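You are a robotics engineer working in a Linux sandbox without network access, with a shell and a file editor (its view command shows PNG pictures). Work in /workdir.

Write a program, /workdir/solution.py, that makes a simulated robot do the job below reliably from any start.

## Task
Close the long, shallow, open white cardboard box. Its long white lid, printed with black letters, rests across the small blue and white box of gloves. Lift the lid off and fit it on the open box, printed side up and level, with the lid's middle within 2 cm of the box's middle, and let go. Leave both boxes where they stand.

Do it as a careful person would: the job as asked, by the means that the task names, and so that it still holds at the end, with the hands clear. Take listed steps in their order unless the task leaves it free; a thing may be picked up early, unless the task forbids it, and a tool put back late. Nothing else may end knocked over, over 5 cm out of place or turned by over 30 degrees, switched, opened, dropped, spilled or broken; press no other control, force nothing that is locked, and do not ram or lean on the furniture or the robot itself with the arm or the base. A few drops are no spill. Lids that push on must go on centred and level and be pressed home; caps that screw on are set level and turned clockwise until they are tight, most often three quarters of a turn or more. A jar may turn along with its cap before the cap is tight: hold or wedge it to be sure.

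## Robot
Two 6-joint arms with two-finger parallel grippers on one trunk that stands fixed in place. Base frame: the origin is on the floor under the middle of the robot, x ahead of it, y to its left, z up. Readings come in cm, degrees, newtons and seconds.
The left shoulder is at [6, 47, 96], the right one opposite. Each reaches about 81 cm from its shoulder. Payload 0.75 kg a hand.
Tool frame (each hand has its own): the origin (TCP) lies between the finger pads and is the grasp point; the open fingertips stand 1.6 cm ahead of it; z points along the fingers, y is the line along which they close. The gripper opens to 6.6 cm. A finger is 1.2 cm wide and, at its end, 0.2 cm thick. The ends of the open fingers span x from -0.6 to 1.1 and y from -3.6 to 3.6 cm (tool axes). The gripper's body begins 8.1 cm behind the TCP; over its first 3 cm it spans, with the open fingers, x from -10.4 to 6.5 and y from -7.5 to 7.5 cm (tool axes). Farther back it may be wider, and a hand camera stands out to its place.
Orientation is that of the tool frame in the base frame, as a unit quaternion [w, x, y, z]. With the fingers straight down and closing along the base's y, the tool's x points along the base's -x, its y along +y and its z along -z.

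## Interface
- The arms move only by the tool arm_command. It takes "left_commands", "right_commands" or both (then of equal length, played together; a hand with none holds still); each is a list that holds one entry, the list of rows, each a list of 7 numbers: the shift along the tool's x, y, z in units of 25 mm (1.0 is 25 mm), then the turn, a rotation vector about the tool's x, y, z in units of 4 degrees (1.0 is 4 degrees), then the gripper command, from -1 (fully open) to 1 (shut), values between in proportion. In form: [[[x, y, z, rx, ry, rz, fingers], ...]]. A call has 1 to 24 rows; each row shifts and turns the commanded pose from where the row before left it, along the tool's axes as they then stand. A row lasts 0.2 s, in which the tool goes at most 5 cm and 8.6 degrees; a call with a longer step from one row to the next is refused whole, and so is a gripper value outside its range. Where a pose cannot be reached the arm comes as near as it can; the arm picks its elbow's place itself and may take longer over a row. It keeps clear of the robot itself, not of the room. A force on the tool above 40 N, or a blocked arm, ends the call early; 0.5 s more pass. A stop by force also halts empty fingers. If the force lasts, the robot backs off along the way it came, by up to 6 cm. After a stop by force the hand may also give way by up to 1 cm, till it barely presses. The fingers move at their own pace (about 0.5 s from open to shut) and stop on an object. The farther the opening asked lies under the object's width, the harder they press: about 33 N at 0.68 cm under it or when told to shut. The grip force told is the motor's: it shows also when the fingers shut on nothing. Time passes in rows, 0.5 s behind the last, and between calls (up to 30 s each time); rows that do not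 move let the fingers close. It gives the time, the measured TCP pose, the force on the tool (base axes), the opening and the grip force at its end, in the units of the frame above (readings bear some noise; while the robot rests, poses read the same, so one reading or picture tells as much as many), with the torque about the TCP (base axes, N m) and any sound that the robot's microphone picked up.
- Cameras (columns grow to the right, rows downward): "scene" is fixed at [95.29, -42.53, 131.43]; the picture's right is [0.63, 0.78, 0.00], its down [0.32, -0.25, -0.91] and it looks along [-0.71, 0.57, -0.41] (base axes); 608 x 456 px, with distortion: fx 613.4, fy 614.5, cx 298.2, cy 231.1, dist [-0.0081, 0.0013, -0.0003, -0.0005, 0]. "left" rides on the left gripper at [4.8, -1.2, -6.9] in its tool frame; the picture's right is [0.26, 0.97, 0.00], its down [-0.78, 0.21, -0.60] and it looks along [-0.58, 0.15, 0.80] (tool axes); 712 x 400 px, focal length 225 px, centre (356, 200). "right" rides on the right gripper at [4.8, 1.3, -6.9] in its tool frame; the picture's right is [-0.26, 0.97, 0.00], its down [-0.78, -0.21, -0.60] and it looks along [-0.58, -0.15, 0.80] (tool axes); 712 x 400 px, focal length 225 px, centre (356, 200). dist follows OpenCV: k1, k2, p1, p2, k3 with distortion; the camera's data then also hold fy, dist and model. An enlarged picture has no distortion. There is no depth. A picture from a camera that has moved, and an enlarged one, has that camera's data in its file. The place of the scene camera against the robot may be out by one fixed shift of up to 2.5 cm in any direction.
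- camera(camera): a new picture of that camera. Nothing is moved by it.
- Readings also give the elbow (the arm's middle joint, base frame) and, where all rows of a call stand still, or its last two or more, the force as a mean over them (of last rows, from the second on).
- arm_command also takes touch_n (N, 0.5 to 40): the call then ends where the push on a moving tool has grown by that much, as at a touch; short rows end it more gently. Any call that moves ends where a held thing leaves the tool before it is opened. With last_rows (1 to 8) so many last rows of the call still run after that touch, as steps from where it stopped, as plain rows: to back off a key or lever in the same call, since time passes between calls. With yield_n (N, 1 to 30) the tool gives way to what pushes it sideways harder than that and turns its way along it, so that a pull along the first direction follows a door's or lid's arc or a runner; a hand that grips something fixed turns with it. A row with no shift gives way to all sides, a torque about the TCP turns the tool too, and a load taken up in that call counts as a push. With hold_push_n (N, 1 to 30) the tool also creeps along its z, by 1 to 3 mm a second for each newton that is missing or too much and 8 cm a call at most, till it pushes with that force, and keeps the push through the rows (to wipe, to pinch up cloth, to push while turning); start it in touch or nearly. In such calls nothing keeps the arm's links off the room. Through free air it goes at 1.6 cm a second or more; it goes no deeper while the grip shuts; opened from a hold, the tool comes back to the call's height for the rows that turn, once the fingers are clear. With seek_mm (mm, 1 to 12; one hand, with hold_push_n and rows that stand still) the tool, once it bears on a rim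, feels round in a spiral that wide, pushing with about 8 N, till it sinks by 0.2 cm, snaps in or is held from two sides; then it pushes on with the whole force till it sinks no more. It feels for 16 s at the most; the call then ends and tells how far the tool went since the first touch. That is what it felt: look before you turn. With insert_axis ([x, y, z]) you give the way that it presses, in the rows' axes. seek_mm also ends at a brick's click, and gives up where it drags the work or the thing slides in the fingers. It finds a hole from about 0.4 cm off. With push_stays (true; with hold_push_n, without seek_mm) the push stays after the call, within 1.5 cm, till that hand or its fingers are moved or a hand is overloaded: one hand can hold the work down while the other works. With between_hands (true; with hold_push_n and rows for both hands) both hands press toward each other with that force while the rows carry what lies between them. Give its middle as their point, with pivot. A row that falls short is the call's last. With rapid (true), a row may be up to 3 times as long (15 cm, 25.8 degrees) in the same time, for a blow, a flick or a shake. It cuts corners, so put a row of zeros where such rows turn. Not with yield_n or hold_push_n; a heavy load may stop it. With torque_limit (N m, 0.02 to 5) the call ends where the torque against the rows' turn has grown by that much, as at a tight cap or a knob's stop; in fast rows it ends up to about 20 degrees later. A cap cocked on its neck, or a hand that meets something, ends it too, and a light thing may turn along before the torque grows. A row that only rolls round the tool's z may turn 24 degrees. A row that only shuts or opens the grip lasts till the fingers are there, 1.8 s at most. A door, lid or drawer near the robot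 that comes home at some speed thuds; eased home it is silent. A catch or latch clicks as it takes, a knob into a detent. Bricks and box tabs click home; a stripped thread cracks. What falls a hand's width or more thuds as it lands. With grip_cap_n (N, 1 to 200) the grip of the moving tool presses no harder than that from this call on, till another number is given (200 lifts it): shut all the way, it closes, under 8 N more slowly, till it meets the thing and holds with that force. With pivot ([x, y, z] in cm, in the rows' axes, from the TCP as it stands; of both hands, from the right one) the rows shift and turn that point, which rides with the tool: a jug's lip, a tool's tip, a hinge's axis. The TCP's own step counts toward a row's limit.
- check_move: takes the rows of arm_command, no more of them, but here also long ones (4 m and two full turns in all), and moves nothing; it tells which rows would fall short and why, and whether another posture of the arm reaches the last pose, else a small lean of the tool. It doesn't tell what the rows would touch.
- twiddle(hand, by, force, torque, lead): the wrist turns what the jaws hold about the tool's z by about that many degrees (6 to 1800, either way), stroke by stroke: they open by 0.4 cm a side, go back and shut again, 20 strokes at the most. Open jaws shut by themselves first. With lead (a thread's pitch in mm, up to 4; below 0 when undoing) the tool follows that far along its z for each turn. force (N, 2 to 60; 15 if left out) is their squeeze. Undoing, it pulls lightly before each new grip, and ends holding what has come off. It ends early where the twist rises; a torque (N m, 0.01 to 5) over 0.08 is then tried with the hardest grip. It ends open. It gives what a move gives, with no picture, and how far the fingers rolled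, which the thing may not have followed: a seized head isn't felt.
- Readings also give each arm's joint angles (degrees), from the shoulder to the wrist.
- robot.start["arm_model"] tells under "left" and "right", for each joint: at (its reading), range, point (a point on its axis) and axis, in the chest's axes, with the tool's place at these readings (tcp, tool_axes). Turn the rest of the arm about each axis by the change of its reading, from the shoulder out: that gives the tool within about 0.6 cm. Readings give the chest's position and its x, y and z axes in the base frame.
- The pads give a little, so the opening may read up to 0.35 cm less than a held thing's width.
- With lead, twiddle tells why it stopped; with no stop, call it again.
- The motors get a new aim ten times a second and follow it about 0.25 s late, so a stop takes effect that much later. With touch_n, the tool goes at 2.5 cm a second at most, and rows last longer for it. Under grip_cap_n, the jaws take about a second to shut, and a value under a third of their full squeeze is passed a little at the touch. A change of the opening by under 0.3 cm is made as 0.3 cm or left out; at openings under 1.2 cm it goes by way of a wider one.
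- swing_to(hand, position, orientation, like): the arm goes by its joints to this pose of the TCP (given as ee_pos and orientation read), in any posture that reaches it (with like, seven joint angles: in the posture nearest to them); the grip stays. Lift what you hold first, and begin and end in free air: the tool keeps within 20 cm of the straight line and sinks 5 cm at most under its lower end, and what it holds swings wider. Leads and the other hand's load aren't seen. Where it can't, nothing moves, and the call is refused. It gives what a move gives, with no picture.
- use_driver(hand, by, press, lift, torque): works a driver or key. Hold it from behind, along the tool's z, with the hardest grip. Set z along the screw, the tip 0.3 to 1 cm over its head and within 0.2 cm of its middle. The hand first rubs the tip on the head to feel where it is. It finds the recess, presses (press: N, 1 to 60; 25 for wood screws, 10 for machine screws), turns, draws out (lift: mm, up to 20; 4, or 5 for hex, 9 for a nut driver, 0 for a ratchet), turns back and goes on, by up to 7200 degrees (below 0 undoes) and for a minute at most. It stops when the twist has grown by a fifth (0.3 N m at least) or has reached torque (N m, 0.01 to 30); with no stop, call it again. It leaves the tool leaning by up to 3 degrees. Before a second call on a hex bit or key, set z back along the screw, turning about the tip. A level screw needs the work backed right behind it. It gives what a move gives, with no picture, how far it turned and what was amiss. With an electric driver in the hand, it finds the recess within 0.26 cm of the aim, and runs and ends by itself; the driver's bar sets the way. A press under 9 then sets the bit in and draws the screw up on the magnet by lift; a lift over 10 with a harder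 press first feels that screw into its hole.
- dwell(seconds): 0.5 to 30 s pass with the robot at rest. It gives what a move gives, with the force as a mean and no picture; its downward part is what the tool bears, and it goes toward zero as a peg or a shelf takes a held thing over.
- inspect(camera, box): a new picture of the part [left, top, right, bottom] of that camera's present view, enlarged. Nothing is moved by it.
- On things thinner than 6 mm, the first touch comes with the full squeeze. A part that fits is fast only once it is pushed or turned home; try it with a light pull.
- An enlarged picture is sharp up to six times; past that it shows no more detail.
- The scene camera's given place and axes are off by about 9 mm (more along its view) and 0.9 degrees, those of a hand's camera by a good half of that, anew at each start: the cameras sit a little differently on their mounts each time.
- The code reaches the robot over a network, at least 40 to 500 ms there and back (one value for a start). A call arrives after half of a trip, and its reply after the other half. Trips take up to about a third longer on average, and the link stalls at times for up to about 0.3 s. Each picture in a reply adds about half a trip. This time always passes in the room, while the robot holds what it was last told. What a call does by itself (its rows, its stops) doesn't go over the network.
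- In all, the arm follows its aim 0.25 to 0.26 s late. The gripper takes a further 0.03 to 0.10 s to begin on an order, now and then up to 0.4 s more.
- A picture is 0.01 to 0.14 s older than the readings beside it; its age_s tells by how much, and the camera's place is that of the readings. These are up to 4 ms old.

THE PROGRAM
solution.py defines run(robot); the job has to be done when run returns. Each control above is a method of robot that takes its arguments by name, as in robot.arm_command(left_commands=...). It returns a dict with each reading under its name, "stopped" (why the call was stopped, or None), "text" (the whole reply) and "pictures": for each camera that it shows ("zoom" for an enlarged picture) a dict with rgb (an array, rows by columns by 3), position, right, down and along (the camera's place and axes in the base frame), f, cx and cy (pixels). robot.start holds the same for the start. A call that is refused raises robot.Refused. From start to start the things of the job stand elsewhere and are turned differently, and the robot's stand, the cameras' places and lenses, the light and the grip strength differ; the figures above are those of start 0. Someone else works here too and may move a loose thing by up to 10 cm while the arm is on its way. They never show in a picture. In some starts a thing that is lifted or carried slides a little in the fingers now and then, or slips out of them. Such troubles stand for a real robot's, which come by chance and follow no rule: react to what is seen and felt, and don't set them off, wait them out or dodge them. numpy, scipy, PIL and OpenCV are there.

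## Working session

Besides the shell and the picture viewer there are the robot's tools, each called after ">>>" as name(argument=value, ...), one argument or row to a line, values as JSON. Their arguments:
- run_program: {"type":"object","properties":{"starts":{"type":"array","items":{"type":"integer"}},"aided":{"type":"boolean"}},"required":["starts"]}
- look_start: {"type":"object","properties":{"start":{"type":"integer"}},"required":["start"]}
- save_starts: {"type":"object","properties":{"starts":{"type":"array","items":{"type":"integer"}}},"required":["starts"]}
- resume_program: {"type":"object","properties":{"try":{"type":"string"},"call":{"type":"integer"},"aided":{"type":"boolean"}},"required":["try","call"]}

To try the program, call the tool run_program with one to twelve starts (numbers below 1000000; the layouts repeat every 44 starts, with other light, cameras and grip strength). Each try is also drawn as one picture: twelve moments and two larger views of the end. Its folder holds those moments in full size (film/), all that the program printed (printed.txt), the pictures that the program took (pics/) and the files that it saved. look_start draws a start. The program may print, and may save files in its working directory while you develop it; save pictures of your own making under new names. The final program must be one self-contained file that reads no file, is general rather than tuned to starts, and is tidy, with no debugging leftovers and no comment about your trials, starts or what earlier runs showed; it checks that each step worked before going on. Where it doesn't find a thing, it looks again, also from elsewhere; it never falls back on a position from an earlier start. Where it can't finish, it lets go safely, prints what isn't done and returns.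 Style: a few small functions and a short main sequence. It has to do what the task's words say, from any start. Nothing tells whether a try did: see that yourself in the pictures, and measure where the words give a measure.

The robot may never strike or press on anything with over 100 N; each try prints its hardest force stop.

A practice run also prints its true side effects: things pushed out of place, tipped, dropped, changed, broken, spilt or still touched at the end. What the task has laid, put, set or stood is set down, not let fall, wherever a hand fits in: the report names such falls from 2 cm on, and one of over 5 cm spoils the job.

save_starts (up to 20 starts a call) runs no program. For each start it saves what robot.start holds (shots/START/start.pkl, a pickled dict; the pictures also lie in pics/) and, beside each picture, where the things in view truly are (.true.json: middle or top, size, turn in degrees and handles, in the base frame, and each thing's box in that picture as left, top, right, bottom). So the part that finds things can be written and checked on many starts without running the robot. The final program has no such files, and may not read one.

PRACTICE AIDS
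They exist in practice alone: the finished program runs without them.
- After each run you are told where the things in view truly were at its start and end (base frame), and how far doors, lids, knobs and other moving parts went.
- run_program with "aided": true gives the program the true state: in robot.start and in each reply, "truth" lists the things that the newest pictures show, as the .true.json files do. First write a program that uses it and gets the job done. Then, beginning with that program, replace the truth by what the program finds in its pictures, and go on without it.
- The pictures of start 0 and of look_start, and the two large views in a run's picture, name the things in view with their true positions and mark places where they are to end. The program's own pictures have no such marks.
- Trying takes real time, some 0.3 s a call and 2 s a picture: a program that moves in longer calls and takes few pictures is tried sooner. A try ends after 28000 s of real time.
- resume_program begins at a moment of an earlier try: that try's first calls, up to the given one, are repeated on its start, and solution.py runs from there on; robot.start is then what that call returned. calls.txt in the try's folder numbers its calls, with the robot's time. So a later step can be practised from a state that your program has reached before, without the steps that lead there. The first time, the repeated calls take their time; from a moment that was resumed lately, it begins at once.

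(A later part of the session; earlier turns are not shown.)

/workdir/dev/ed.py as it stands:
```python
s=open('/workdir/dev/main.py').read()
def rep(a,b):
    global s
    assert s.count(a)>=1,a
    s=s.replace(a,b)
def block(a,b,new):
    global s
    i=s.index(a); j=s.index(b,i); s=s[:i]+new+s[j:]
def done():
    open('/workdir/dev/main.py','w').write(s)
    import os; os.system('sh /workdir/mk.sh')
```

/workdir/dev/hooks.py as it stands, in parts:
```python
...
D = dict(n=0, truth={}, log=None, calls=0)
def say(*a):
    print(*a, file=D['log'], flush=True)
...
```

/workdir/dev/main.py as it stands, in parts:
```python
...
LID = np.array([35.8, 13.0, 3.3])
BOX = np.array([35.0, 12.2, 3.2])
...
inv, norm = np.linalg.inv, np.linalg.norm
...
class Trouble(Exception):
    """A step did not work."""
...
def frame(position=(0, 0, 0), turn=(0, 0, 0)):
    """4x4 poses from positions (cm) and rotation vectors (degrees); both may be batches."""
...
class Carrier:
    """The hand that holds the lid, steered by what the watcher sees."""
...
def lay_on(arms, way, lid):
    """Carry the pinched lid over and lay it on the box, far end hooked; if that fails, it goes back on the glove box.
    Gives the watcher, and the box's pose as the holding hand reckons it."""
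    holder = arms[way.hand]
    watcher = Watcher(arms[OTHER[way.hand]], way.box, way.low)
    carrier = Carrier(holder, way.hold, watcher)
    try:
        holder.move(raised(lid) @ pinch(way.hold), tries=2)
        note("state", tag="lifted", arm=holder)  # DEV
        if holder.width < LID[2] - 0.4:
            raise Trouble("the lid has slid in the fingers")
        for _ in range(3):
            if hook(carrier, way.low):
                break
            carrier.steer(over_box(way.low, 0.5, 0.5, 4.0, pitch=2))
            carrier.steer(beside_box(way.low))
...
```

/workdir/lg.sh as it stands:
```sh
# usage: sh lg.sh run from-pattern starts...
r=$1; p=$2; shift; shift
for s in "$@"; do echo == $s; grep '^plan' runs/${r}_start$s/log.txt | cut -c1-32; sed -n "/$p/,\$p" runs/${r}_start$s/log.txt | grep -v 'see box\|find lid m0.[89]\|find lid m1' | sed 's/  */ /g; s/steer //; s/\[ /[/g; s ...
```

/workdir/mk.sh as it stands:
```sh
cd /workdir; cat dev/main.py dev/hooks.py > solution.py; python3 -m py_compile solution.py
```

View /workdir/runs/050_start205/film.png

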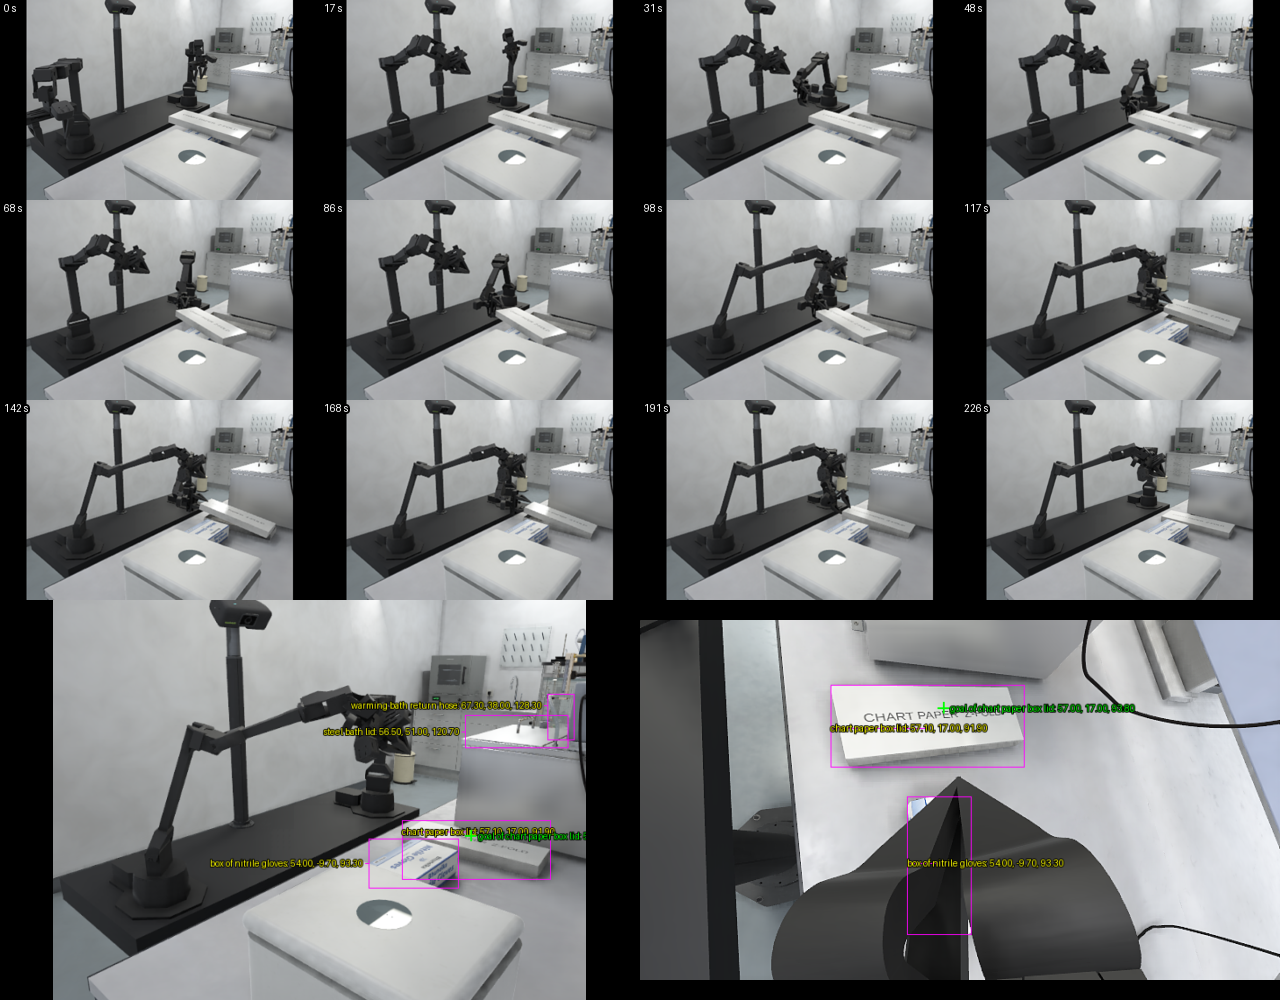

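```bash
cd /workdir; sed -n 1,40p runs/050_start205/log.txt | cut -c1-170; cat > dev/offs.py <<'E'
import glob,re,numpy as np
L=[];B=[]
num=lambda s:np.array([float(x) for x in re.findall(r'-?\d+\.?\d*',s)])
for f in sorted(glob.glob('runs/04[5-9]_*/log.txt')+glob.glob('runs/05*_*/log.txt')):
    t=open(f).read().split('\n')
    for i,l in enumerate(t):
        if l.startswith('plan'):
            planbox=num(l.split('[')[2])
            for m in t[i+1:i+5]:
                if 'find lid' in m and 'off' in m:
                    L.append((np.linalg.norm(num(m.split('off')[1])),f)); break
        if l.startswith('lifted'):
            for m in t[i::-1]:
                if 'find box' in m and '[' in m:
                    b=num(m.split('[')[1]); B.append((np.linalg.norm(b[:2]-planbox[:2]),f)); break
for X in (L,B):
    X.sort(); print(len(X),np.percentile([x[0] for x in X],[50,80,95,100]).round(1),X[-4:])
E
python3 dev/offs.py
```

```text
0 fingers m0.96 [-0.67  0.11  0.23] ypr -0.1 0.0 -0.2
0 fingers m0.97 [-0.56 -0.01 -0.27] ypr -0.1 0.0 0.1
1 find box m0.86 sat0.00 [58.27 16.06 92.65] ypr 3.7 -0.4 -1.0 
2 find box m0.83 sat0.00 [58.23 16.08 92.6 ] ypr 3.6 -0.6 -0.9 
3 find lid m0.89 sat0.00 [53.37 -9.68 99.28] ypr 1.3 -0.3 -0.9 
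4 find lid m0.90 sat0.00 [53.38 -9.67 99.26] ypr 1.3 -0.3 -0.8 
plan left ((0, -30, -1), -20) [53.2  -9.22 99.57] ypr 1.3 -0.0 -0.0 [57.82 16.66 92.86] ypr 3.6 -0.0 -0.0
5 fingers m0.92 [-0.13  0.02 -0.22] ypr -0.0 -0.2 0.1
6 find lid m0.90 sat0.00 [53.45 -8.19 97.09] ypr 1.6 3.5 -0.8 off [ 0.2   0.9  -1.39]
7 find lid m0.87 sat0.06 [54.87 -6.29 98.11] ypr 4.9 1.5 -0.5 off [1.51 0.85 0.51]
8 near m0.64 v0.00 off [0.89 0.44 0.45] ypr -2.6 -0.8 -1.4
9 near m0.78 v0.00 off [-0.24 -0.41  0.3 ] ypr 1.1 1.6 -0.0
10 near m0.83 v0.00 off [-0.17 -0.29 -0.05] ypr 2.2 0.8 0.9
11 near m0.79 v0.00 off [-0.04 -0.05 -0.05] ypr 0.3 0.4 0.2
pinched 54.7 [37.75 -7.66 97.62] s6 w 3.22 28.0 
set back 64.5 [38.23  0.37 98.09] s5 w 3.2 27.9 
left 70.2 [ 34.51   3.96 116.25] s7 w 6.6 0.1 
plan left ((0, 0, 1), 0) [53.52 -7.13 99.57] ypr -18.7 -0.0 -0.0 [57.82 16.66 92.86] ypr 3.6 -0.0 -0.0
12 fingers m0.93 [ 0.11 -0.21 -0.16] ypr 0.0 -0.1 0.2
13 find lid m0.95 sat0.00 [51.99 -7.04 97.26] ypr -20.7 2.7 -2.5 off [-1.53  0.14 -1.45]
14 find lid m0.92 sat0.04 [53.73 -5.7  97.39] ypr -19.2 2.6 -2.4 off [1.16 1.38 0.18]
15 near m0.78 v0.00 off [0.4  0.49 0.62] ypr -0.9 2.4 0.1
16 near m0.87 v0.00 off [-0.17 -0.05  0.17] ypr -0.5 -1.0 -0.1
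pinched 90.8 [37.21  0.17 97.38] s9 w 3.29 27.6 
17 find box m0.87 sat0.00 [58.4  15.81 92.45] ypr 3.3 -0.4 -1.0 
18 find box m0.84 sat0.00 [58.36 15.82 92.46] ypr 3.3 -0.4 -1.2 
19 find box m0.86 sat0.00 [58.39 15.79 92.41] ypr 3.3 -0.4 -1.0 
20 find box m0.84 sat0.00 [58.37 15.82 92.41] ypr 3.3 -0.5 -1.1 
lifted 104.3 [ 36.92   0.17 100.34] s5 w 3.29 28.1 
21 find lid m0.87 sat0.00 [ 55.75  10.48 105.54] ypr 1.8 -8.6 1.5 off [-1.21 -1.74  0.48]
  steer far [-2.36 -6.24 12.3 ] near [-1.94 -5.31  6.93]  -1.5 -8.6 1.5 gap 5.68 w 3.29 bite 2.7 
22 find lid m0.90 sat0.00 [ 57.36  13.35 103.02] ypr 4.2 -2.4 0.4 off [-0.05 -0.   -0.17]
  steer far [-0.76 -2.75  7.8 ] near [-0.72 -3.34  6.32]  0.9 -2.4 0.4 gap 0.76 w 3.27 bite 2.7 
23 find lid m0.89 sat0.00 [ 59.22  14.23 101.5 ] ypr 5.2 1.7 6.7 off [0.06 0.16 0.11]
  steer far [ 0.91 -1.32  5.03] near [ 0.94 -2.5   6.09]  1.9 1.7 6.7 gap 0.29 w 3.27 bite 2.7 
stands match=0.67 in_view=0.23
24 find lid m0.89 sat0.00 [ 59.82  14.63 100.56] ypr 5.8 6.2 7.4 off [-0.02  0.15 -0.06]
  steer far [ 1.16 -0.75  2.71] near [ 1.4  -2.3   6.57]  2.5 6.2 7.4 gap 0.53 w 3.27 bite 2.7 
25 find lid m0.89 sat0.00 [59.39 14.51 98.84] ypr 5.5 6.6 7.1 off [ 0.   -0.13  0.04]
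121 [1.8 2.6 4.4 5.7] [(np.float64(4.642467016576424), 'runs/047_start110/log.txt'), (np.float64(5.19073212562544), 'runs/047_start114/log.txt'), (np.float64(5.6736143682841185), 'runs/047_start110/log.txt'), (np.float64(5.705313313044254), 'runs/047_start102/log.txt')]
67 [1.1 1.9 2.9 4. ] [(np.float64(2.9124731758421394), 'runs/045_start55/log.txt'), (np.float64(3.1514599791207862), 'runs/046_start93/log.txt'), (np.float64(3.1735469115801678), 'runs/047_start102/log.txt'), (np.float64(3.9662702883187326), 'runs/047_start114/log.txt')]
```

```bash
cd /workdir; cp dev/main.py dev/main_050.py; python3 - <<'E'
exec(open('/workdir/dev/ed.py').read())
rep('''    carrier = Carrier(holder, way.hold, watcher)
    try:
''','''    if norm((watcher.box - way.box)[:2, 3]) > 5:
        raise Trouble("the box has been moved")
    carrier = Carrier(holder, way.hold, watcher)
    try:
''')
done()
E
cat > dev/fake.py <<'E'

_survey = survey
def survey(arms, size, height, lookouts):
    pose = _survey(arms, size, height, lookouts)
    r = np.random.default_rng(int(1000 * abs(arms['left'].robot.start['left_ee_pos'][0] + arms['left'].robot.start['right_ee_pos'][1])))
    which = LID if r.random() < 0.5 else BOX
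    if size is which and not D.get('faked'):
        D['faked'] = True
        a, d = r.uniform(0, 6.28), r.uniform(4, 10)
        off = [d * np.cos(a), d * np.sin(a), 0]
        yaw = r.uniform(-15, 15)
        say('FAKE', 'lid' if size is LID else 'box', np.array(off), round(yaw))
        pose = frame(off) @ pose @ frame(turn=[0, 0, yaw])
    return pose
E
cat dev/main.py dev/hooks.py dev/fake.py > solution.py; python3 -m py_compile solution.py
```

```text
(no output)
```

>>> run_program(
  starts=[178,181,184,187,190,193,196,199,202,220,224,232],
  aided=true,
)

```text
start 178: the program ran to its end; ended at 272 s after 170 calls; force stops 0; side effects: none; picture: runs/051_start178/film.png
truly, at the start (base frame, cm): chart paper box lid middle [54.0, -9.0, 98.2], turned 0.0 degrees; chart paper box middle [65.2, 16.2, 91.6], turned -5.0 degrees; box of nitrile gloves middle [54.0, -9.0, 93.3], turned -90.0 degrees; centrifuge speed knob middle [58.1, -36.0, 93.2], turned to 0.0 degrees (shut 0.0, open 270.0)
truly, at the end (base frame, cm): chart paper box lid middle [65.4, 16.9, 91.9], turned -3.0 degrees; chart paper box middle [65.4, 17.0, 91.6], turned -3.0 degrees; box of nitrile gloves middle [54.0, -9.0, 93.3], turned -90.0 degrees; centrifuge lid middle [72.9, -33.0, 107.6], turned to -0.0 degrees (shut 0.0, open 100.0); centrifuge speed knob middle [58.1, -36.0, 93.2], turned to 0.0 degrees (shut 0.0, open 270.0); centrifuge middle [73.2, -33.0, 98.0], turned -90.0 degrees
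truly, parts that move: centrifuge speed knob turns from 0 (shut) to 270 (open) degrees: 0 at the start, 0 to 0 on the way, 0 at the end; centrifuge lid turns from 0 (shut) to 100 (open) degrees: -0 at the start, -0 to -0 on the way, -0 at the end; centrifuge power button slides from 0 (shut) to 2 (open) mm: -0 at the start, -0 to -0 on the way, -0 at the end
Trouble: the box has been moved

start 181: the program ran to its end; ended at 211 s after 136 calls; force stops 0; side effects: none; picture: runs/051_start181/film.png
truly, at the start (base frame, cm): chart paper box lid middle [41.0, -18.0, 98.2], turned 0.0 degrees; chart paper box middle [40.1, 21.8, 91.6], turned 179.0 degrees; centrifuge power button middle [48.7, -61.4, 92.6], slid to -0.0 (shut 0.0, open 0.2); centrifuge speed knob middle [48.0, -56.0, 93.2], turned to 0.0 degrees (shut 0.0, open 270.0); centrifuge lid middle [62.9, -53.0, 107.6], turned to -0.0 degrees (shut 0.0, open 100.0); centrifuge middle [63.2, -53.0, 98.0], turned -90.0 degrees; box of nitrile gloves middle [41.0, -18.0, 93.3], turned -90.0 degrees
truly, at the end (base frame, cm): chart paper box lid middle [39.5, 21.8, 91.9], turned 2.0 degrees; chart paper box middle [39.4, 21.8, 91.6], turned -178.0 degrees; box of nitrile gloves middle [41.0, -18.0, 93.3], turned -90.0 degrees
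truly, parts that move: centrifuge power button slides from 0 (shut) to 2 (open) mm: -0 at the start, -0 to -0 on the way, -0 at the end; centrifuge speed knob turns from 0 (shut) to 270 (open) degrees: 0 at the start, 0 to 0 on the way, 0 at the end; centrifuge lid turns from 0 (shut) to 100 (open) degrees: -0 at the start, -0 to -0 on the way, -0 at the end

start 184: the program ran to its end; ended at 229 s after 158 calls; force stops 0; side effects: none; picture: runs/051_start184/film.png
truly, at the start (base frame, cm): chart paper box lid middle [49.0, -9.8, 98.2], turned 0.0 degrees; chart paper box middle [44.2, 17.5, 91.6], turned 8.0 degrees; box of nitrile gloves middle [49.0, -9.8, 93.3], turned -90.0 degrees; centrifuge lid middle [67.9, -48.0, 107.6], turned to -0.0 degrees (shut 0.0, open 100.0); centrifuge middle [68.2, -48.0, 98.0], turned -90.0 degrees
truly, at the end (base frame, cm): chart paper box lid middle [44.2, 17.7, 91.9], turned 9.0 degrees; chart paper box middle [44.1, 17.7, 91.6], turned 9.0 degrees; box of nitrile gloves middle [49.0, -9.8, 93.3], turned -90.0 degrees
truly, parts that move: centrifuge lid turns from 0 (shut) to 100 (open) degrees: -0 at the start, -0 to -0 on the way, -0 at the end
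Trouble: the lid is not where it was

start 187: the program ran to its end; ended at 208 s after 146 calls; force stops 1, the hardest at 40 N; side effects: none; picture: runs/051_start187/film.png
truly, at the start (base frame, cm): chart paper box lid middle [62.3, -13.0, 98.2], turned 0.0 degrees; chart paper box middle [49.6, 11.2, 91.6], turned 1.0 degrees; centrifuge lid middle [67.9, -48.0, 107.6], turned to -0.0 degrees (shut 0.0, open 100.0); box of nitrile gloves middle [62.3, -13.0, 93.3], turned -90.0 degrees; centrifuge middle [68.2, -48.0, 98.0], turned -90.0 degrees
truly, at the end (base frame, cm): chart paper box lid middle [48.2, 11.5, 91.9], turned 3.0 degrees; chart paper box middle [48.1, 11.5, 91.6], turned 3.0 degrees; box of nitrile gloves middle [62.3, -13.0, 93.3], turned -90.0 degrees
truly, parts that move: centrifuge lid turns from 0 (shut) to 100 (open) degrees: -0 at the start, -0 to -0 on the way, -0 at the end; centrifuge speed knob turns from 0 (shut) to 270 (open) degrees: 0 at the start, 0 to 0 on the way, 0 at the end
Trouble: stopped in row 5 (left hand): the force on the tool passed its limit at 40 N (the readings are from after the stop); the commanded pose is now the measured one

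start 190: the program ran to its end; ended at 232 s after 130 calls; force stops 0; side effects: none; picture: runs/051_start190/film.png
truly, at the start (base frame, cm): chart paper box lid middle [39.1, -8.0, 98.2], turned 0.0 degrees; chart paper box middle [41.3, 24.8, 91.6], turned -10.0 degrees; centrifuge power button middle [53.7, -51.4, 92.6], slid to -0.0 (shut 0.0, open 0.2); centrifuge speed knob middle [53.0, -46.0, 93.2], turned to 0.0 degrees (shut 0.0, open 270.0); box of nitrile gloves middle [39.1, -8.0, 93.3], turned -90.0 degrees; centrifuge lid middle [67.9, -43.0, 107.6], turned to -0.0 degrees (shut 0.0, open 100.0); centrifuge middle [68.2, -43.0, 98.0], turned -90.0 degrees
truly, at the end (base frame, cm): chart paper box lid middle [40.9, 25.2, 91.9], turned -9.0 degrees; chart paper box middle [40.9, 25.3, 91.6], turned -9.0 degrees; box of nitrile gloves middle [39.1, -8.0, 93.3], turned -90.0 degrees
truly, parts that move: centrifuge power button slides from 0 (shut) to 2 (open) mm: -0 at the start, -0 to -0 on the way, -0 at the end; centrifuge speed knob turns from 0 (shut) to 270 (open) degrees: 0 at the start, 0 to 0 on the way, 0 at the end; centrifuge lid turns from 0 (shut) to 100 (open) degrees: -0 at the start, -0 to -0 on the way, -0 at the end
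Trouble: the lid is not where it was

start 193: the program ran to its end; ended at 214 s after 135 calls; force stops 0; side effects: none; picture: runs/051_start193/film.png
truly, at the start (base frame, cm): chart paper box lid middle [54.8, -8.0, 98.2], turned 0.0 degrees; chart paper box middle [64.1, 12.4, 91.6], turned -174.0 degrees; box of nitrile gloves middle [54.8, -8.0, 93.3], turned -90.0 degrees
truly, at the end (base frame, cm): chart paper box lid middle [62.7, 12.8, 91.9], turned 8.0 degrees; chart paper box middle [62.6, 12.9, 91.6], turned -172.0 degrees; box of nitrile gloves middle [54.8, -8.0, 93.3], turned -90.0 degrees; centrifuge lid middle [67.9, -43.0, 107.6], turned to -0.0 degrees (shut 0.0, open 100.0)
truly, parts that move: centrifuge lid turns from 0 (shut) to 100 (open) degrees: -0 at the start, -0 to -0 on the way, -0 at the end; centrifuge power button slides from 0 (shut) to 2 (open) mm: -0 at the start, -0 to -0 on the way, -0 at the end; centrifuge speed knob turns from 0 (shut) to 270 (open) degrees: 0 at the start, 0 to 0 on the way, 0 at the end
Trouble: the lid is not where it was

start 196: the program ran to its end; ended at 214 s after 149 calls; force stops 0; side effects: none; picture: runs/051_start196/film.png
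truly, at the start (base frame, cm): chart paper box lid middle [49.0, -1.2, 98.2], turned 0.0 degrees; chart paper box middle [56.5, 22.1, 91.6], turned -8.0 degrees; centrifuge power button middle [53.7, -56.4, 92.6], slid to -0.0 (shut 0.0, open 0.2); centrifuge speed knob middle [53.1, -51.0, 93.2], turned to 0.0 degrees (shut 0.0, open 270.0); box of nitrile gloves middle [49.0, -1.2, 93.3], turned -90.0 degrees; centrifuge lid middle [67.9, -48.0, 107.6], turned to -0.0 degrees (shut 0.0, open 100.0); centrifuge middle [68.2, -48.0, 98.0], turned -90.0 degrees
truly, at the end (base frame, cm): chart paper box lid middle [56.4, 22.2, 91.9], turned -6.0 degrees; chart paper box middle [56.3, 22.2, 91.6], turned -6.0 degrees; box of nitrile gloves middle [49.0, -1.2, 93.3], turned -90.0 degrees
truly, parts that move: centrifuge power button slides from 0 (shut) to 2 (open) mm: -0 at the start, -0 to -0 on the way, -0 at the end; centrifuge speed knob turns from 0 (shut) to 270 (open) degrees: 0 at the start, 0 to 0 on the way, 0 at the end; centrifuge lid turns from 0 (shut) to 100 (open) degrees: -0 at the start, -0 to -0 on the way, -0 at the end
Trouble: it found no way there; nothing moved

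start 199: the program ran to its end; ended at 215 s after 139 calls; force stops 0; side effects: none; picture: runs/051_start199/film.png
truly, at the start (base frame, cm): chart paper box lid middle [49.0, -8.4, 98.2], turned 0.0 degrees; chart paper box middle [53.6, 18.7, 91.6], turned -5.0 degrees; box of nitrile gloves middle [49.0, -8.4, 93.3], turned -90.0 degrees; centrifuge lid middle [67.9, -48.0, 107.6], turned to -0.0 degrees (shut 0.0, open 100.0); centrifuge middle [68.2, -48.0, 98.0], turned -90.0 degrees
truly, at the end (base frame, cm): chart paper box lid middle [52.4, 18.7, 91.9], turned -2.0 degrees; chart paper box middle [52.3, 18.7, 91.6], turned -2.0 degrees; box of nitrile gloves middle [49.0, -8.4, 93.3], turned -90.0 degrees
truly, parts that move: centrifuge lid turns from 0 (shut) to 100 (open) degrees: -0 at the start, -0 to -0 on the way, -0 at the end
Trouble: it found no way there; nothing moved

start 202: the program ran to its end; ended at 166 s after 105 calls; force stops 0; side effects: none; picture: runs/051_start202/film.png
truly, at the start (base frame, cm): chart paper box lid middle [39.2, -8.0, 98.2], turned 0.0 degrees; chart paper box middle [43.3, 19.5, 91.6], turned 165.0 degrees; box of nitrile gloves middle [39.2, -8.0, 93.3], turned -90.0 degrees; centrifuge lid middle [67.9, -43.0, 107.6], turned to -0.0 degrees (shut 0.0, open 100.0); centrifuge middle [68.2, -43.0, 98.0], turned -90.0 degrees
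truly, at the end (base frame, cm): chart paper box lid middle [43.0, 19.8, 91.9], turned -14.0 degrees; chart paper box middle [42.9, 19.8, 91.6], turned 166.0 degrees; box of nitrile gloves middle [39.2, -8.0, 93.3], turned -90.0 degrees
truly, parts that move: centrifuge lid turns from 0 (shut) to 100 (open) degrees: -0 at the start, -0 to -0 on the way, -0 at the end; centrifuge speed knob turns from 0 (shut) to 270 (open) degrees: 0 at the start, 0 to 0 on the way, 0 at the end; centrifuge power button slides from 0 (shut) to 2 (open) mm: -0 at the start, -0 to -0 on the way, -0 at the end

start 220: the program ran to its end; ended at 400 s after 234 calls; force stops 1, the hardest at 40 N; side effects: shelf cover was pushed out of place; picture: runs/051_start220/film.png
truly, at the start (base frame, cm): chart paper box lid middle [54.0, -5.1, 98.2], turned 0.0 degrees; chart paper box middle [44.8, 19.5, 91.6], turned -170.0 degrees; box of nitrile gloves middle [54.0, -5.1, 93.3], turned -90.0 degrees
truly, at the end (base frame, cm): chart paper box lid middle [37.0, 17.1, 93.3], turned -2.0 degrees; chart paper box middle [35.8, 17.2, 91.6], turned 178.0 degrees; box of nitrile gloves middle [54.0, -5.1, 93.3], turned -90.0 degrees
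truly, parts that move: centrifuge speed knob turns from 0 (shut) to 270 (open) degrees: 0 at the start, 0 to 0 on the way, 0 at the end; centrifuge lid turns from 0 (shut) to 100 (open) degrees: -0 at the start, -0 to -0 on the way, -0 at the end
Trouble: the box has been moved
Trouble: stopped (right hand): the force on the tool passed its limit at 40 N (the readings are from after the stop) (hand on the other arm); the commanded pose is now the measured one
Trouble: stopped in row 22 (left hand): the held thing left the tool; the commanded pose is now the measured one
Trouble: stopped in row 6 (left hand): the held thing left the tool; the commanded pose is now the measured one
Trouble: stopped in row 10 (left hand): the held thing left the tool; the commanded pose is now the measured one
Not done: the lid is not seated on the box.

start 224: the program ran to its end; ended at 219 s after 144 calls; force stops 0; side effects: none; picture: runs/051_start224/film.png
truly, at the start (base frame, cm): chart paper box lid middle [44.0, -7.9, 98.2], turned 0.0 degrees; chart paper box middle [39.0, 19.4, 91.6], turned -22.0 degrees; centrifuge power button middle [48.7, -61.4, 92.6], slid to -0.0 (shut 0.0, open 0.2); centrifuge speed knob middle [48.1, -56.0, 93.2], turned to 0.0 degrees (shut 0.0, open 270.0); centrifuge lid middle [62.9, -53.0, 107.6], turned to -0.0 degrees (shut 0.0, open 100.0); box of nitrile gloves middle [44.0, -7.9, 93.3], turned -90.0 degrees; centrifuge middle [63.2, -53.0, 98.0], turned -90.0 degrees
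truly, at the end (base frame, cm): chart paper box lid middle [38.7, 20.1, 91.9], turned -20.0 degrees; chart paper box middle [38.6, 20.1, 91.6], turned -20.0 degrees; box of nitrile gloves middle [44.0, -7.9, 93.3], turned -90.0 degrees; steel bath lid middle [46.5, 51.0, 120.7], turned -90.0 degrees
truly, parts that move: centrifuge power button slides from 0 (shut) to 2 (open) mm: -0 at the start, -0 to -0 on the way, -0 at the end; centrifuge speed knob turns from 0 (shut) to 270 (open) degrees: 0 at the start, 0 to 0 on the way, 0 at the end; centrifuge lid turns from 0 (shut) to 100 (open) degrees: -0 at the start, -0 to -0 on the way, -0 at the end
Trouble: the lid is not where it was

start 232: the simulator could not run this start; take another
```

```bash
cd /workdir; grep -H FAKE runs/051_*/log.txt | sed 's/runs.051_//'; sh lg.sh 051 FAKE 220 | cut -c1-190; cut -c1-150 runs/051_start220/calls.txt | grep -n swing
```

```text
start178/log.txt:FAKE box [-3.22  9.02  0.  ] 5
start181/log.txt:FAKE lid [7.1  2.02 0.  ] 0
start184/log.txt:FAKE lid [-6.54 -6.23  0.  ] 8
start187/log.txt:FAKE box [-3.07  2.72  0.  ] -10
start190/log.txt:FAKE lid [7.57 0.28 0.  ] -2
start193/log.txt:FAKE lid [-9.55 -1.07  0.  ] 2
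start196/log.txt:FAKE box [ 3.32 -4.15  0.  ] 2
start199/log.txt:FAKE box [ 8.44 -2.65  0.  ] -7
start202/log.txt:FAKE lid [-5.83 -0.17  0.  ] -8
start220/log.txt:FAKE box [-7.53  6.05  0.  ] 6
start224/log.txt:FAKE lid [ 9.11 -4.02  0.  ] -13
== 220
plan left ((0, -15, -1), -20) [5
plan left ((0, 0, 1), 0) [54.24 
plan left ((0, 15, 1), 0) [52.91
FAKE box [-7.53 6.05 0.] 6
plan left ((0, -15, -1), -20) [53.88 -5.04 99.38] ypr 0.1 0.0 -0.0 [37.21 25.64 92.89] ypr 15.9 0.0 -0.0
5 fingers m0.97 [0.05 -0.01 0.06] ypr -0.1 -0.1 0.0
8 near m0.67 v0.00 off [0.77 0.1 0.32] ypr 3.7 1.9 1.2
9 near m0.73 v0.00 off [0.25 -0.05 0.03] ypr 1.6 -2.9 0.3
pinched 43.4 [37.8 -3.26 97.19] s9 w 3.29 32.6 L[54.0 -5.1 98.4] y0 t2 z[96.3 100.6] B[44.8 19.5] y-170.0
set back 53.7 [38.34 4.76 98.99] s7 w 3.1 33.0 L[53.0 -3.5 98.7] y-21 t3 z[96.2 101.3] B[44.6 19.2] y-170.0
left 59.5 [33.2 6.92 115.96] s9 w 6.6 0.1 L[52.9 -3.5 98.2] y-21 t0 z[96.6 99.9] B[41.8 17.4] y176.0
plan left ((0, 0, 1), 0) [54.24 -2.96 99.38] ypr -19.9 0.0 -0.0 [37.21 25.64 92.89] ypr 15.9 0.0 -0.0
10 fingers m0.87 [0.13 0. 0.01] ypr -0.1 -0.0 0.2
13 near m0.85 v0.00 off [0.49 -0.14 0.58] ypr 3.0 -1.3 -0.2
14 near m0.87 v0.00 off [-0.16 0.03 0.08] ypr -1.4 1.3 0.1
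pinched 82.1 [37.67 4.29 97.76] s5 w 3.17 33.4 L[52.9 -3.5 98.3] y-21 t1 z[96.4 100.3] B[41.8 17.4] y176.0
15 find box m0.90 sat0.00 [41.83 16.93 92.81] ypr -4.6 0.3 -0.5 
16 find box m0.86 sat0.00 [41.84 16.96 92.78] ypr -4.6 0.2 -0.7 
17 find box m0.95 sat0.00 [41.89 16.95 92.81] ypr -4.7 0.2 -0.5 
18 find box m0.92 sat0.00 [41.9 16.95 92.81] ypr -4.7 0.2 -0.6 
trouble text=the box has been moved
trouble text=stopped (right hand): the force on the tool passed its limit at 40 N (the readings are from after the stop) (hand on the other arm); the commanded pose is now the measured one
19 find box m0.84 sat0.00 [41.45 17.05 92.59] ypr -4.0 0.6 -0.7 
20 find box m0.80 sat0.00 [41.48 17.03 92.63] ypr -3.9 0.6 -0.8 
plan left ((0, 15, 1), 0) [52.91 -3.58 99.46] ypr -20.3 0.0 -0.0 [41.92 17.48 92.98] ypr -3.9 0.0 -0.0
23 fingers m0.89 [0.13 -0.05 0.06] ypr -0.1 -0.1 0.1
26 near m0.87 v0.00 off [0.48 0.05 0.51] ypr 1.3 0.5 -0.0
27 near m0.84 v0.00 off [-0.16 -0.26 0.17] ypr 0.7 0.8 -0.5
pinched 143.7 [37.68 4.33 97.5] s7 w 3.21 32.8 L[53.0 -3.6 98.3] y-21 t1 z[96.3 100.3] B[41.8 17.4] y176.0
28 find box m0.85 sat0.00 [41.68 17. 92.65] ypr -4.1 0.6 -1.0 
29 find box m0.81 sat0.00 [41.66 16.99 92.66] ypr -4.1 0.6 -0.9 
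30 find box m0.88 sat0.00 [41.67 17. 92.64] ypr -4.1 0.7 -0.6 
31 find box m0.80 sat0.00 [41.67 17.02 92.66] ypr -4.1 0.6 -0.9 
lifted 157.5 [37.41 4.18 100.79] s5 w 3.13 30.4 L[52.8 -3.6 101.8] y-20 t1 z[99.7 103.9] B[41.8 17.4] y176.0
 far [-1.77 -8.31 8.64] near [-1.63 -5.61 7.] -4.3 -2.6 -5.2 gap 4.88 w 3.04 bite 2.1 L[39.6 10.8 102.7] y-8 t6 z[99.7 105.8] B[41.8 17.4] y176.0
 far [-0.73 -3.57 7.68] near [-0.69 -3.6 6.11] 0.0 -2.5 -0.5 gap 0.23 w 3.04 bite 2.1 L[40.8 14.0 101.8] y-4 t2 z[99.4 104.2] B[41.8 17.4] y176.0
 far [0.84 -0.77 5.49] near [0.88 -2.33 6.07] 2.5 0.9 7.4 gap 0.87 w 3.04 bite 2.1 L[42.6 15.6 100.7] y-1 t7 z[97.9 103.5] B[41.8 17.4] y176.0
stands match=0.69 in_view=0.43
 far [1.2 -0.78 3.] near [1.42 -2.39 6.61] 2.6 5.8 7.8 gap 0.51 w 3.04 bite 2.1 L[43.2 15.5 99.7] y-1 t10 z[95.3 104.1] B[41.8 17.4] y176.0
 far [0.78 -1.15 0.84] near [1.03 -2.32 4.87] 1.9 6.5 7.1 gap 0.51 w 3.04 bite 2.1 L[42.8 15.4 97.8] y-2 t10 z[93.2 102.3] B[41.8 17.4] y176.0
 far [0.61 -1.32 0.73] near [0.85 -2.29 4.79] 1.6 6.5 7.2 gap 0.73 w 3.04 bite 2.1 L[42.6 15.4 97.7] y-2 t10 z[93.1 102.2] B[41.8 17.4] y176.0
 far [0.84 -0.81 1.27] near [1.06 -2.13 5.01] 2.1 6.0 6.8 gap 0.18 w 3.04 bite 2.1 L[42.9 15.7 98.0] y-2 t9 z[93.7 102.4] B[41.8 17.4] y176.0
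 far [0.48 -0.34 0.76] near [0.68 -1.58 4.32] 2.0 5.7 7.1 gap 0.40 w 3.04 bite 2.0 L[42.5 16.2 97.4] y-2 t9 z[93.1 101.7] B[41.8 17.4] y176.0
 far [-0.27 0.81 -1.25] near [-0.06 -0.45 2.49] 2.0 6.0 7.0 gap 0.08 w 3.04 bite 2.0 L[41.8 17.4 95.5] y-2 t9 z[91.1 99.9] B[41.6 17.7] y177.0
 far [-0.52 0.72 -2.8] near [-0.15 -0.29 2.22] 1.6 8.1 0.7 gap 0.72 w 3.04 bite 2.0 L[41.8 17.7 94.6] y-2 t8 z[90.3 98.9] B[41.4 17.8] y177.0
opened -0.4 191.0 [24.74 20.04 98.77] s9 w 6.55 0.1 L[41.9 17.7 94.7] y-2 t9 z[90.1 99.3] B[41.4 17.8] y178.0
tilt 193.2 [24.73 19.98 98.44] s9 w 6.55 0.0 L[41.9 17.7 94.6] y-2 t9 z[90.1 99.0] B[41.4 17.8] y178.0
tilt 196.6 [24.85 20.29 98.21] s22 w 6.55 0.2 L[41.6 17.8 94.5] y-3 t9 z[90.1 98.9] B[41.2 17.9] y177.0
tilt 199.9 [24.41 20.39 98.02] s32 w 6.55 0.3 L[41.5 17.9 94.5] y-3 t9 z[90.2 98.7] B[41.1 17.9] y177.0
tilt 203.5 [23.89 20.76 97.41] s45 w 6.55 0.1 L[41.6 17.9 93.4] y-3 t5 z[90.2 96.6] B[41.1 17.9] y177.0
tilt 206.4 [21.93 20.82 97.49] s45 w 6.55 0.1 L[41.6 17.9 93.4] y-3 t5 z[90.2 96.6] B[41.1 17.9] y177.0
end [-0.16 0.46 1.75] ypr 1.1 4.8 0.2 L[41.6 17.9 93.4] y-3 t5 z[90.2 96.6] B[41.1 17.9] y177.0
squarest hold=(0, 0, 1) margin=22.713221802312688
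45 near m0.75 v0.00 off [0.19 -1.04 0.71] ypr -1.2 -1.0 -2.3
before 218.9 [24.34 20.01 94.59] s47 w 6.55 0.2 L[41.6 17.9 93.4] y-3 t5 z[90.2 96.6] B[41.1 17.9] y177.0
touch 220.4 [24.54 20.01 94.24] s46 w 6.6 1.6 L[41.6 17.9 93.4] y-3 t5 z[90.3 96.5] B[41.1 17.9] y177.0
closed 222.9 [24.38 19.89 94.02] s47 w 4.99 5.7 L[41.1 17.8 96.0] y-3 t10 z[91.3 100.7] B[41.1 17.8] y177.0
trouble text=stopped in row 22 (left hand): the held thing left the tool; the commanded pose is now the measured one
end [-0.43 0.23 1.73] ypr 1.4 4.8 0.1 L[41.3 17.7 93.4] y-3 t5 z[90.2 96.6] B[40.5 17.7] y178.0
squarest hold=(0, 0, 1) margin=22.439509031793293
48 near m0.74 v0.00 off [0.14 -0.84 0.77] ypr -0.9 -0.3 -2.1
before 248.9 [24.09 19.55 94.79] s47 w 6.6 0.0 L[41.3 17.7 93.4] y-3 t5 z[90.2 96.6] B[40.5 17.7] y178.0
touch 250.4 [24.01 19.62 94.3] s47 w 6.6 0.0 L[41.3 17.7 93.4] y-3 t5 z[90.2 96.5] B[40.5 17.7] y178.0
closed 253.1 [23.9 19.61 94.11] s47 w 4.47 5.1 L[40.9 17.6 95.9] y-3 t9 z[91.3 100.5] B[40.6 17.6] y177.0
trouble text=stopped in row 6 (left hand): the held thing left the tool; the commanded pose is now the measured one
end [-0.16 0.22 1.73] ypr 2.1 4.8 0.1 L[41.5 17.7 93.4] y-2 t5 z[90.2 96.6] B[40.8 17.8] y178.0
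squarest hold=(0, 0, 1) margin=23.30398533748499
51 near m0.80 v0.00 off [0.12 -0.85 0.79] ypr -0.5 -0.9 -2.0
before 276.0 [24.34 19.44 94.71] s47 w 6.6 0.0 L[41.5 17.7 93.4] y-2 t5 z[90.2 96.6] B[40.8 17.8] y178.0
touch 277.5 [24.21 19.39 94.24] s47 w 6.6 0.1 L[41.5 17.7 93.5] y-2 t4 z[90.5 96.4] B[40.8 17.8] y179.0
closed 281.0 [24.06 19.34 94.04] s47 w 4.59 7.1 L[41.0 17.5 96.1] y-2 t10 z[91.3 100.9] B[40.7 17.5] y178.0
trouble text=stopped in row 10 (left hand): the held thing left the tool; the commanded pose is now the measured one
end [-0.17 -0.14 1.73] ypr 1.4 4.8 0.1 L[41.5 17.4 93.4] y-3 t5 z[90.2 96.6] B[40.7 17.4] y178.0
squarest hold=(0, 0, 1) margin=23.112145529445655
54 near m0.65 v0.00 off [0.17 -1.14 0.81] ypr -0.1 -4.6 -1.9
before 304.2 [24.35 19.13 94.75] s47 w 6.6 0.0 L[41.5 17.4 93.4] y-3 t5 z[90.2 96.6] B[40.7 17.4] y178.0
touch 305.8 [24.02 19.26 94.19] s47 w 6.6 0.0 L[41.4 17.4 93.6] y-3 t3 z[90.9 96.3] B[40.7 17.4] y178.0
closed 308.7 [23.89 19.23 93.99] s47 w 4.42 5.5 L[40.8 17.3 96.3] y-3 t11 z[91.1 101.5] B[40.4 17.4] y177.0
rock 317.4 [22.8 19.15 93.84] s36 w 4.28 0.0 L[40.5 17.3 95.2] y-2 t6 z[91.6 98.9] B[39.9 17.4] y178.0
away 323.8 [19.51 19.13 96.85] s35 w 6.57 0.0 L[40.5 17.3 93.4] y-3 t5 z[90.2 96.6] B[39.8 17.3] y177.0
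55 find lid m0.61 sat0.00 [40.22 18. 93.75] ypr -3.1 4.2 2.7 off [-1.77 0.76 1.77]
end [-1.16 -0.3 1.75] ypr 1.4 4.8 0.1 L[40.5 17.3 93.4] y-3 t5 z[90.2 96.6] B[39.8 17.3] y177.0
squarest hold=(0, 0, 1) margin=21.2785000619847
58 near m0.78 v0.00 off [0.18 -0.99 0.7] ypr -0.9 1.0 -2.0
before 337.5 [23.22 19.26 94.69] s47 w 6.57 0.1 L[40.5 17.3 93.4] y-3 t5 z[90.2 96.6] B[39.8 17.3] y177.0
touch 339.0 [23.29 19.16 94.03] s47 w 6.58 0.7 L[40.3 17.2 93.9] y-3 t2 z[91.7 96.0] B[39.7 17.3] y177.0
closed 342.6 [23.17 19.17 93.81] s47 w 4.39 1.5 L[40.1 17.1 96.1] y-3 t12 z[90.8 101.5] B[39.6 17.2] y177.0
rock 351.3 [22.01 19.05 93.71] s35 w 4.14 0.0 L[40.1 17.2 95.0] y-2 t5 z[91.7 98.4] B[39.4 17.3] y178.0
away 357.6 [18.78 19.02 96.8] s35 w 6.6 0.0 L[40.6 17.1 93.3] y-3 t5 z[90.1 96.6] B[39.6 17.2] y178.0
end [-1.08 -0.4 1.72] ypr 1.4 4.8 0.1 L[40.6 17.1 93.3] y-3 t5 z[90.1 96.6] B[39.6 17.2] y178.0
squarest hold=(0, 0, 1) margin=21.504680977139202
61 near m0.51 v0.00 off [1.1 -0.95 0.39] ypr 1.6 1.5 -1.3
before 371.6 [24.01 19. 94.49] s47 w 6.6 0.1 L[41.3 17.1 93.3] y-2 t5 z[90.1 96.6] B[40.3 17.2] y178.0
touch 373.1 [23.8 18.91 94.09] s46 w 6.6 0.1 L[41.3 17.2 93.8] y-2 t2 z[91.5 96.1] B[40.3 17.3] y178.0
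closed 376.6 [23.73 18.88 93.82] s47 w 4.41 5.9 L[40.5 17.1 96.6] y-2 t13 z[90.8 102.4] B[40.0 17.1] y178.0
rock 385.2 [22.74 19. 93.6] s35 w 4.21 0.0 L[40.2 17.0 95.4] y-2 t7 z[91.4 99.4] B[39.6 17.1] y178.0
away 391.6 [19.6 19.06 96.56] s35 w 6.6 0.0 L[37.0 17.1 93.3] y-2 t5 z[90.1 96.6] B[35.8 17.2] y178.0
62 find lid m0.53 sat0.00 [41.62 17.03 94.25] ypr -2.4 4.8 0.3 off [0.58 -0.18 2.45]
63 find lid m0.52 sat0.00 [41.58 17.08 94.17] ypr -2.2 4.9 0.5 off [0.54 -0.17 2.41]
end [-4.61 -0.68 1.7] ypr 1.8 4.8 0.1 L[37.0 17.1 93.3] y-2 t5 z[90.1 96.6] B[35.8 17.2] y178.0
3:3 5.3 s swing_to
5:5 8.7 s swing_to
7:7 11.9 s swing_to
10:10 16.4 s swing_to
13:13 25.6 s swing_to
36:36 63.7 s swing_to
51:51 85.2 s swing_to
62:62 102.5 s swing_to
66:66 108.9 s swing_to
68:68 113.1 s swing_to
70:70 116.8 s swing_to
73:73 121.1 s swing_to
76:76 126.0 s swing_to
90:90 146.5 s swing_to
135:135 210.4 s swing_to
149:149 239.1 s swing_to
165:165 265.9 s swing_to
180:180 294.3 s swing_to
198:198 329.0 s swing_to
214:214 361.8 s swing_to
```

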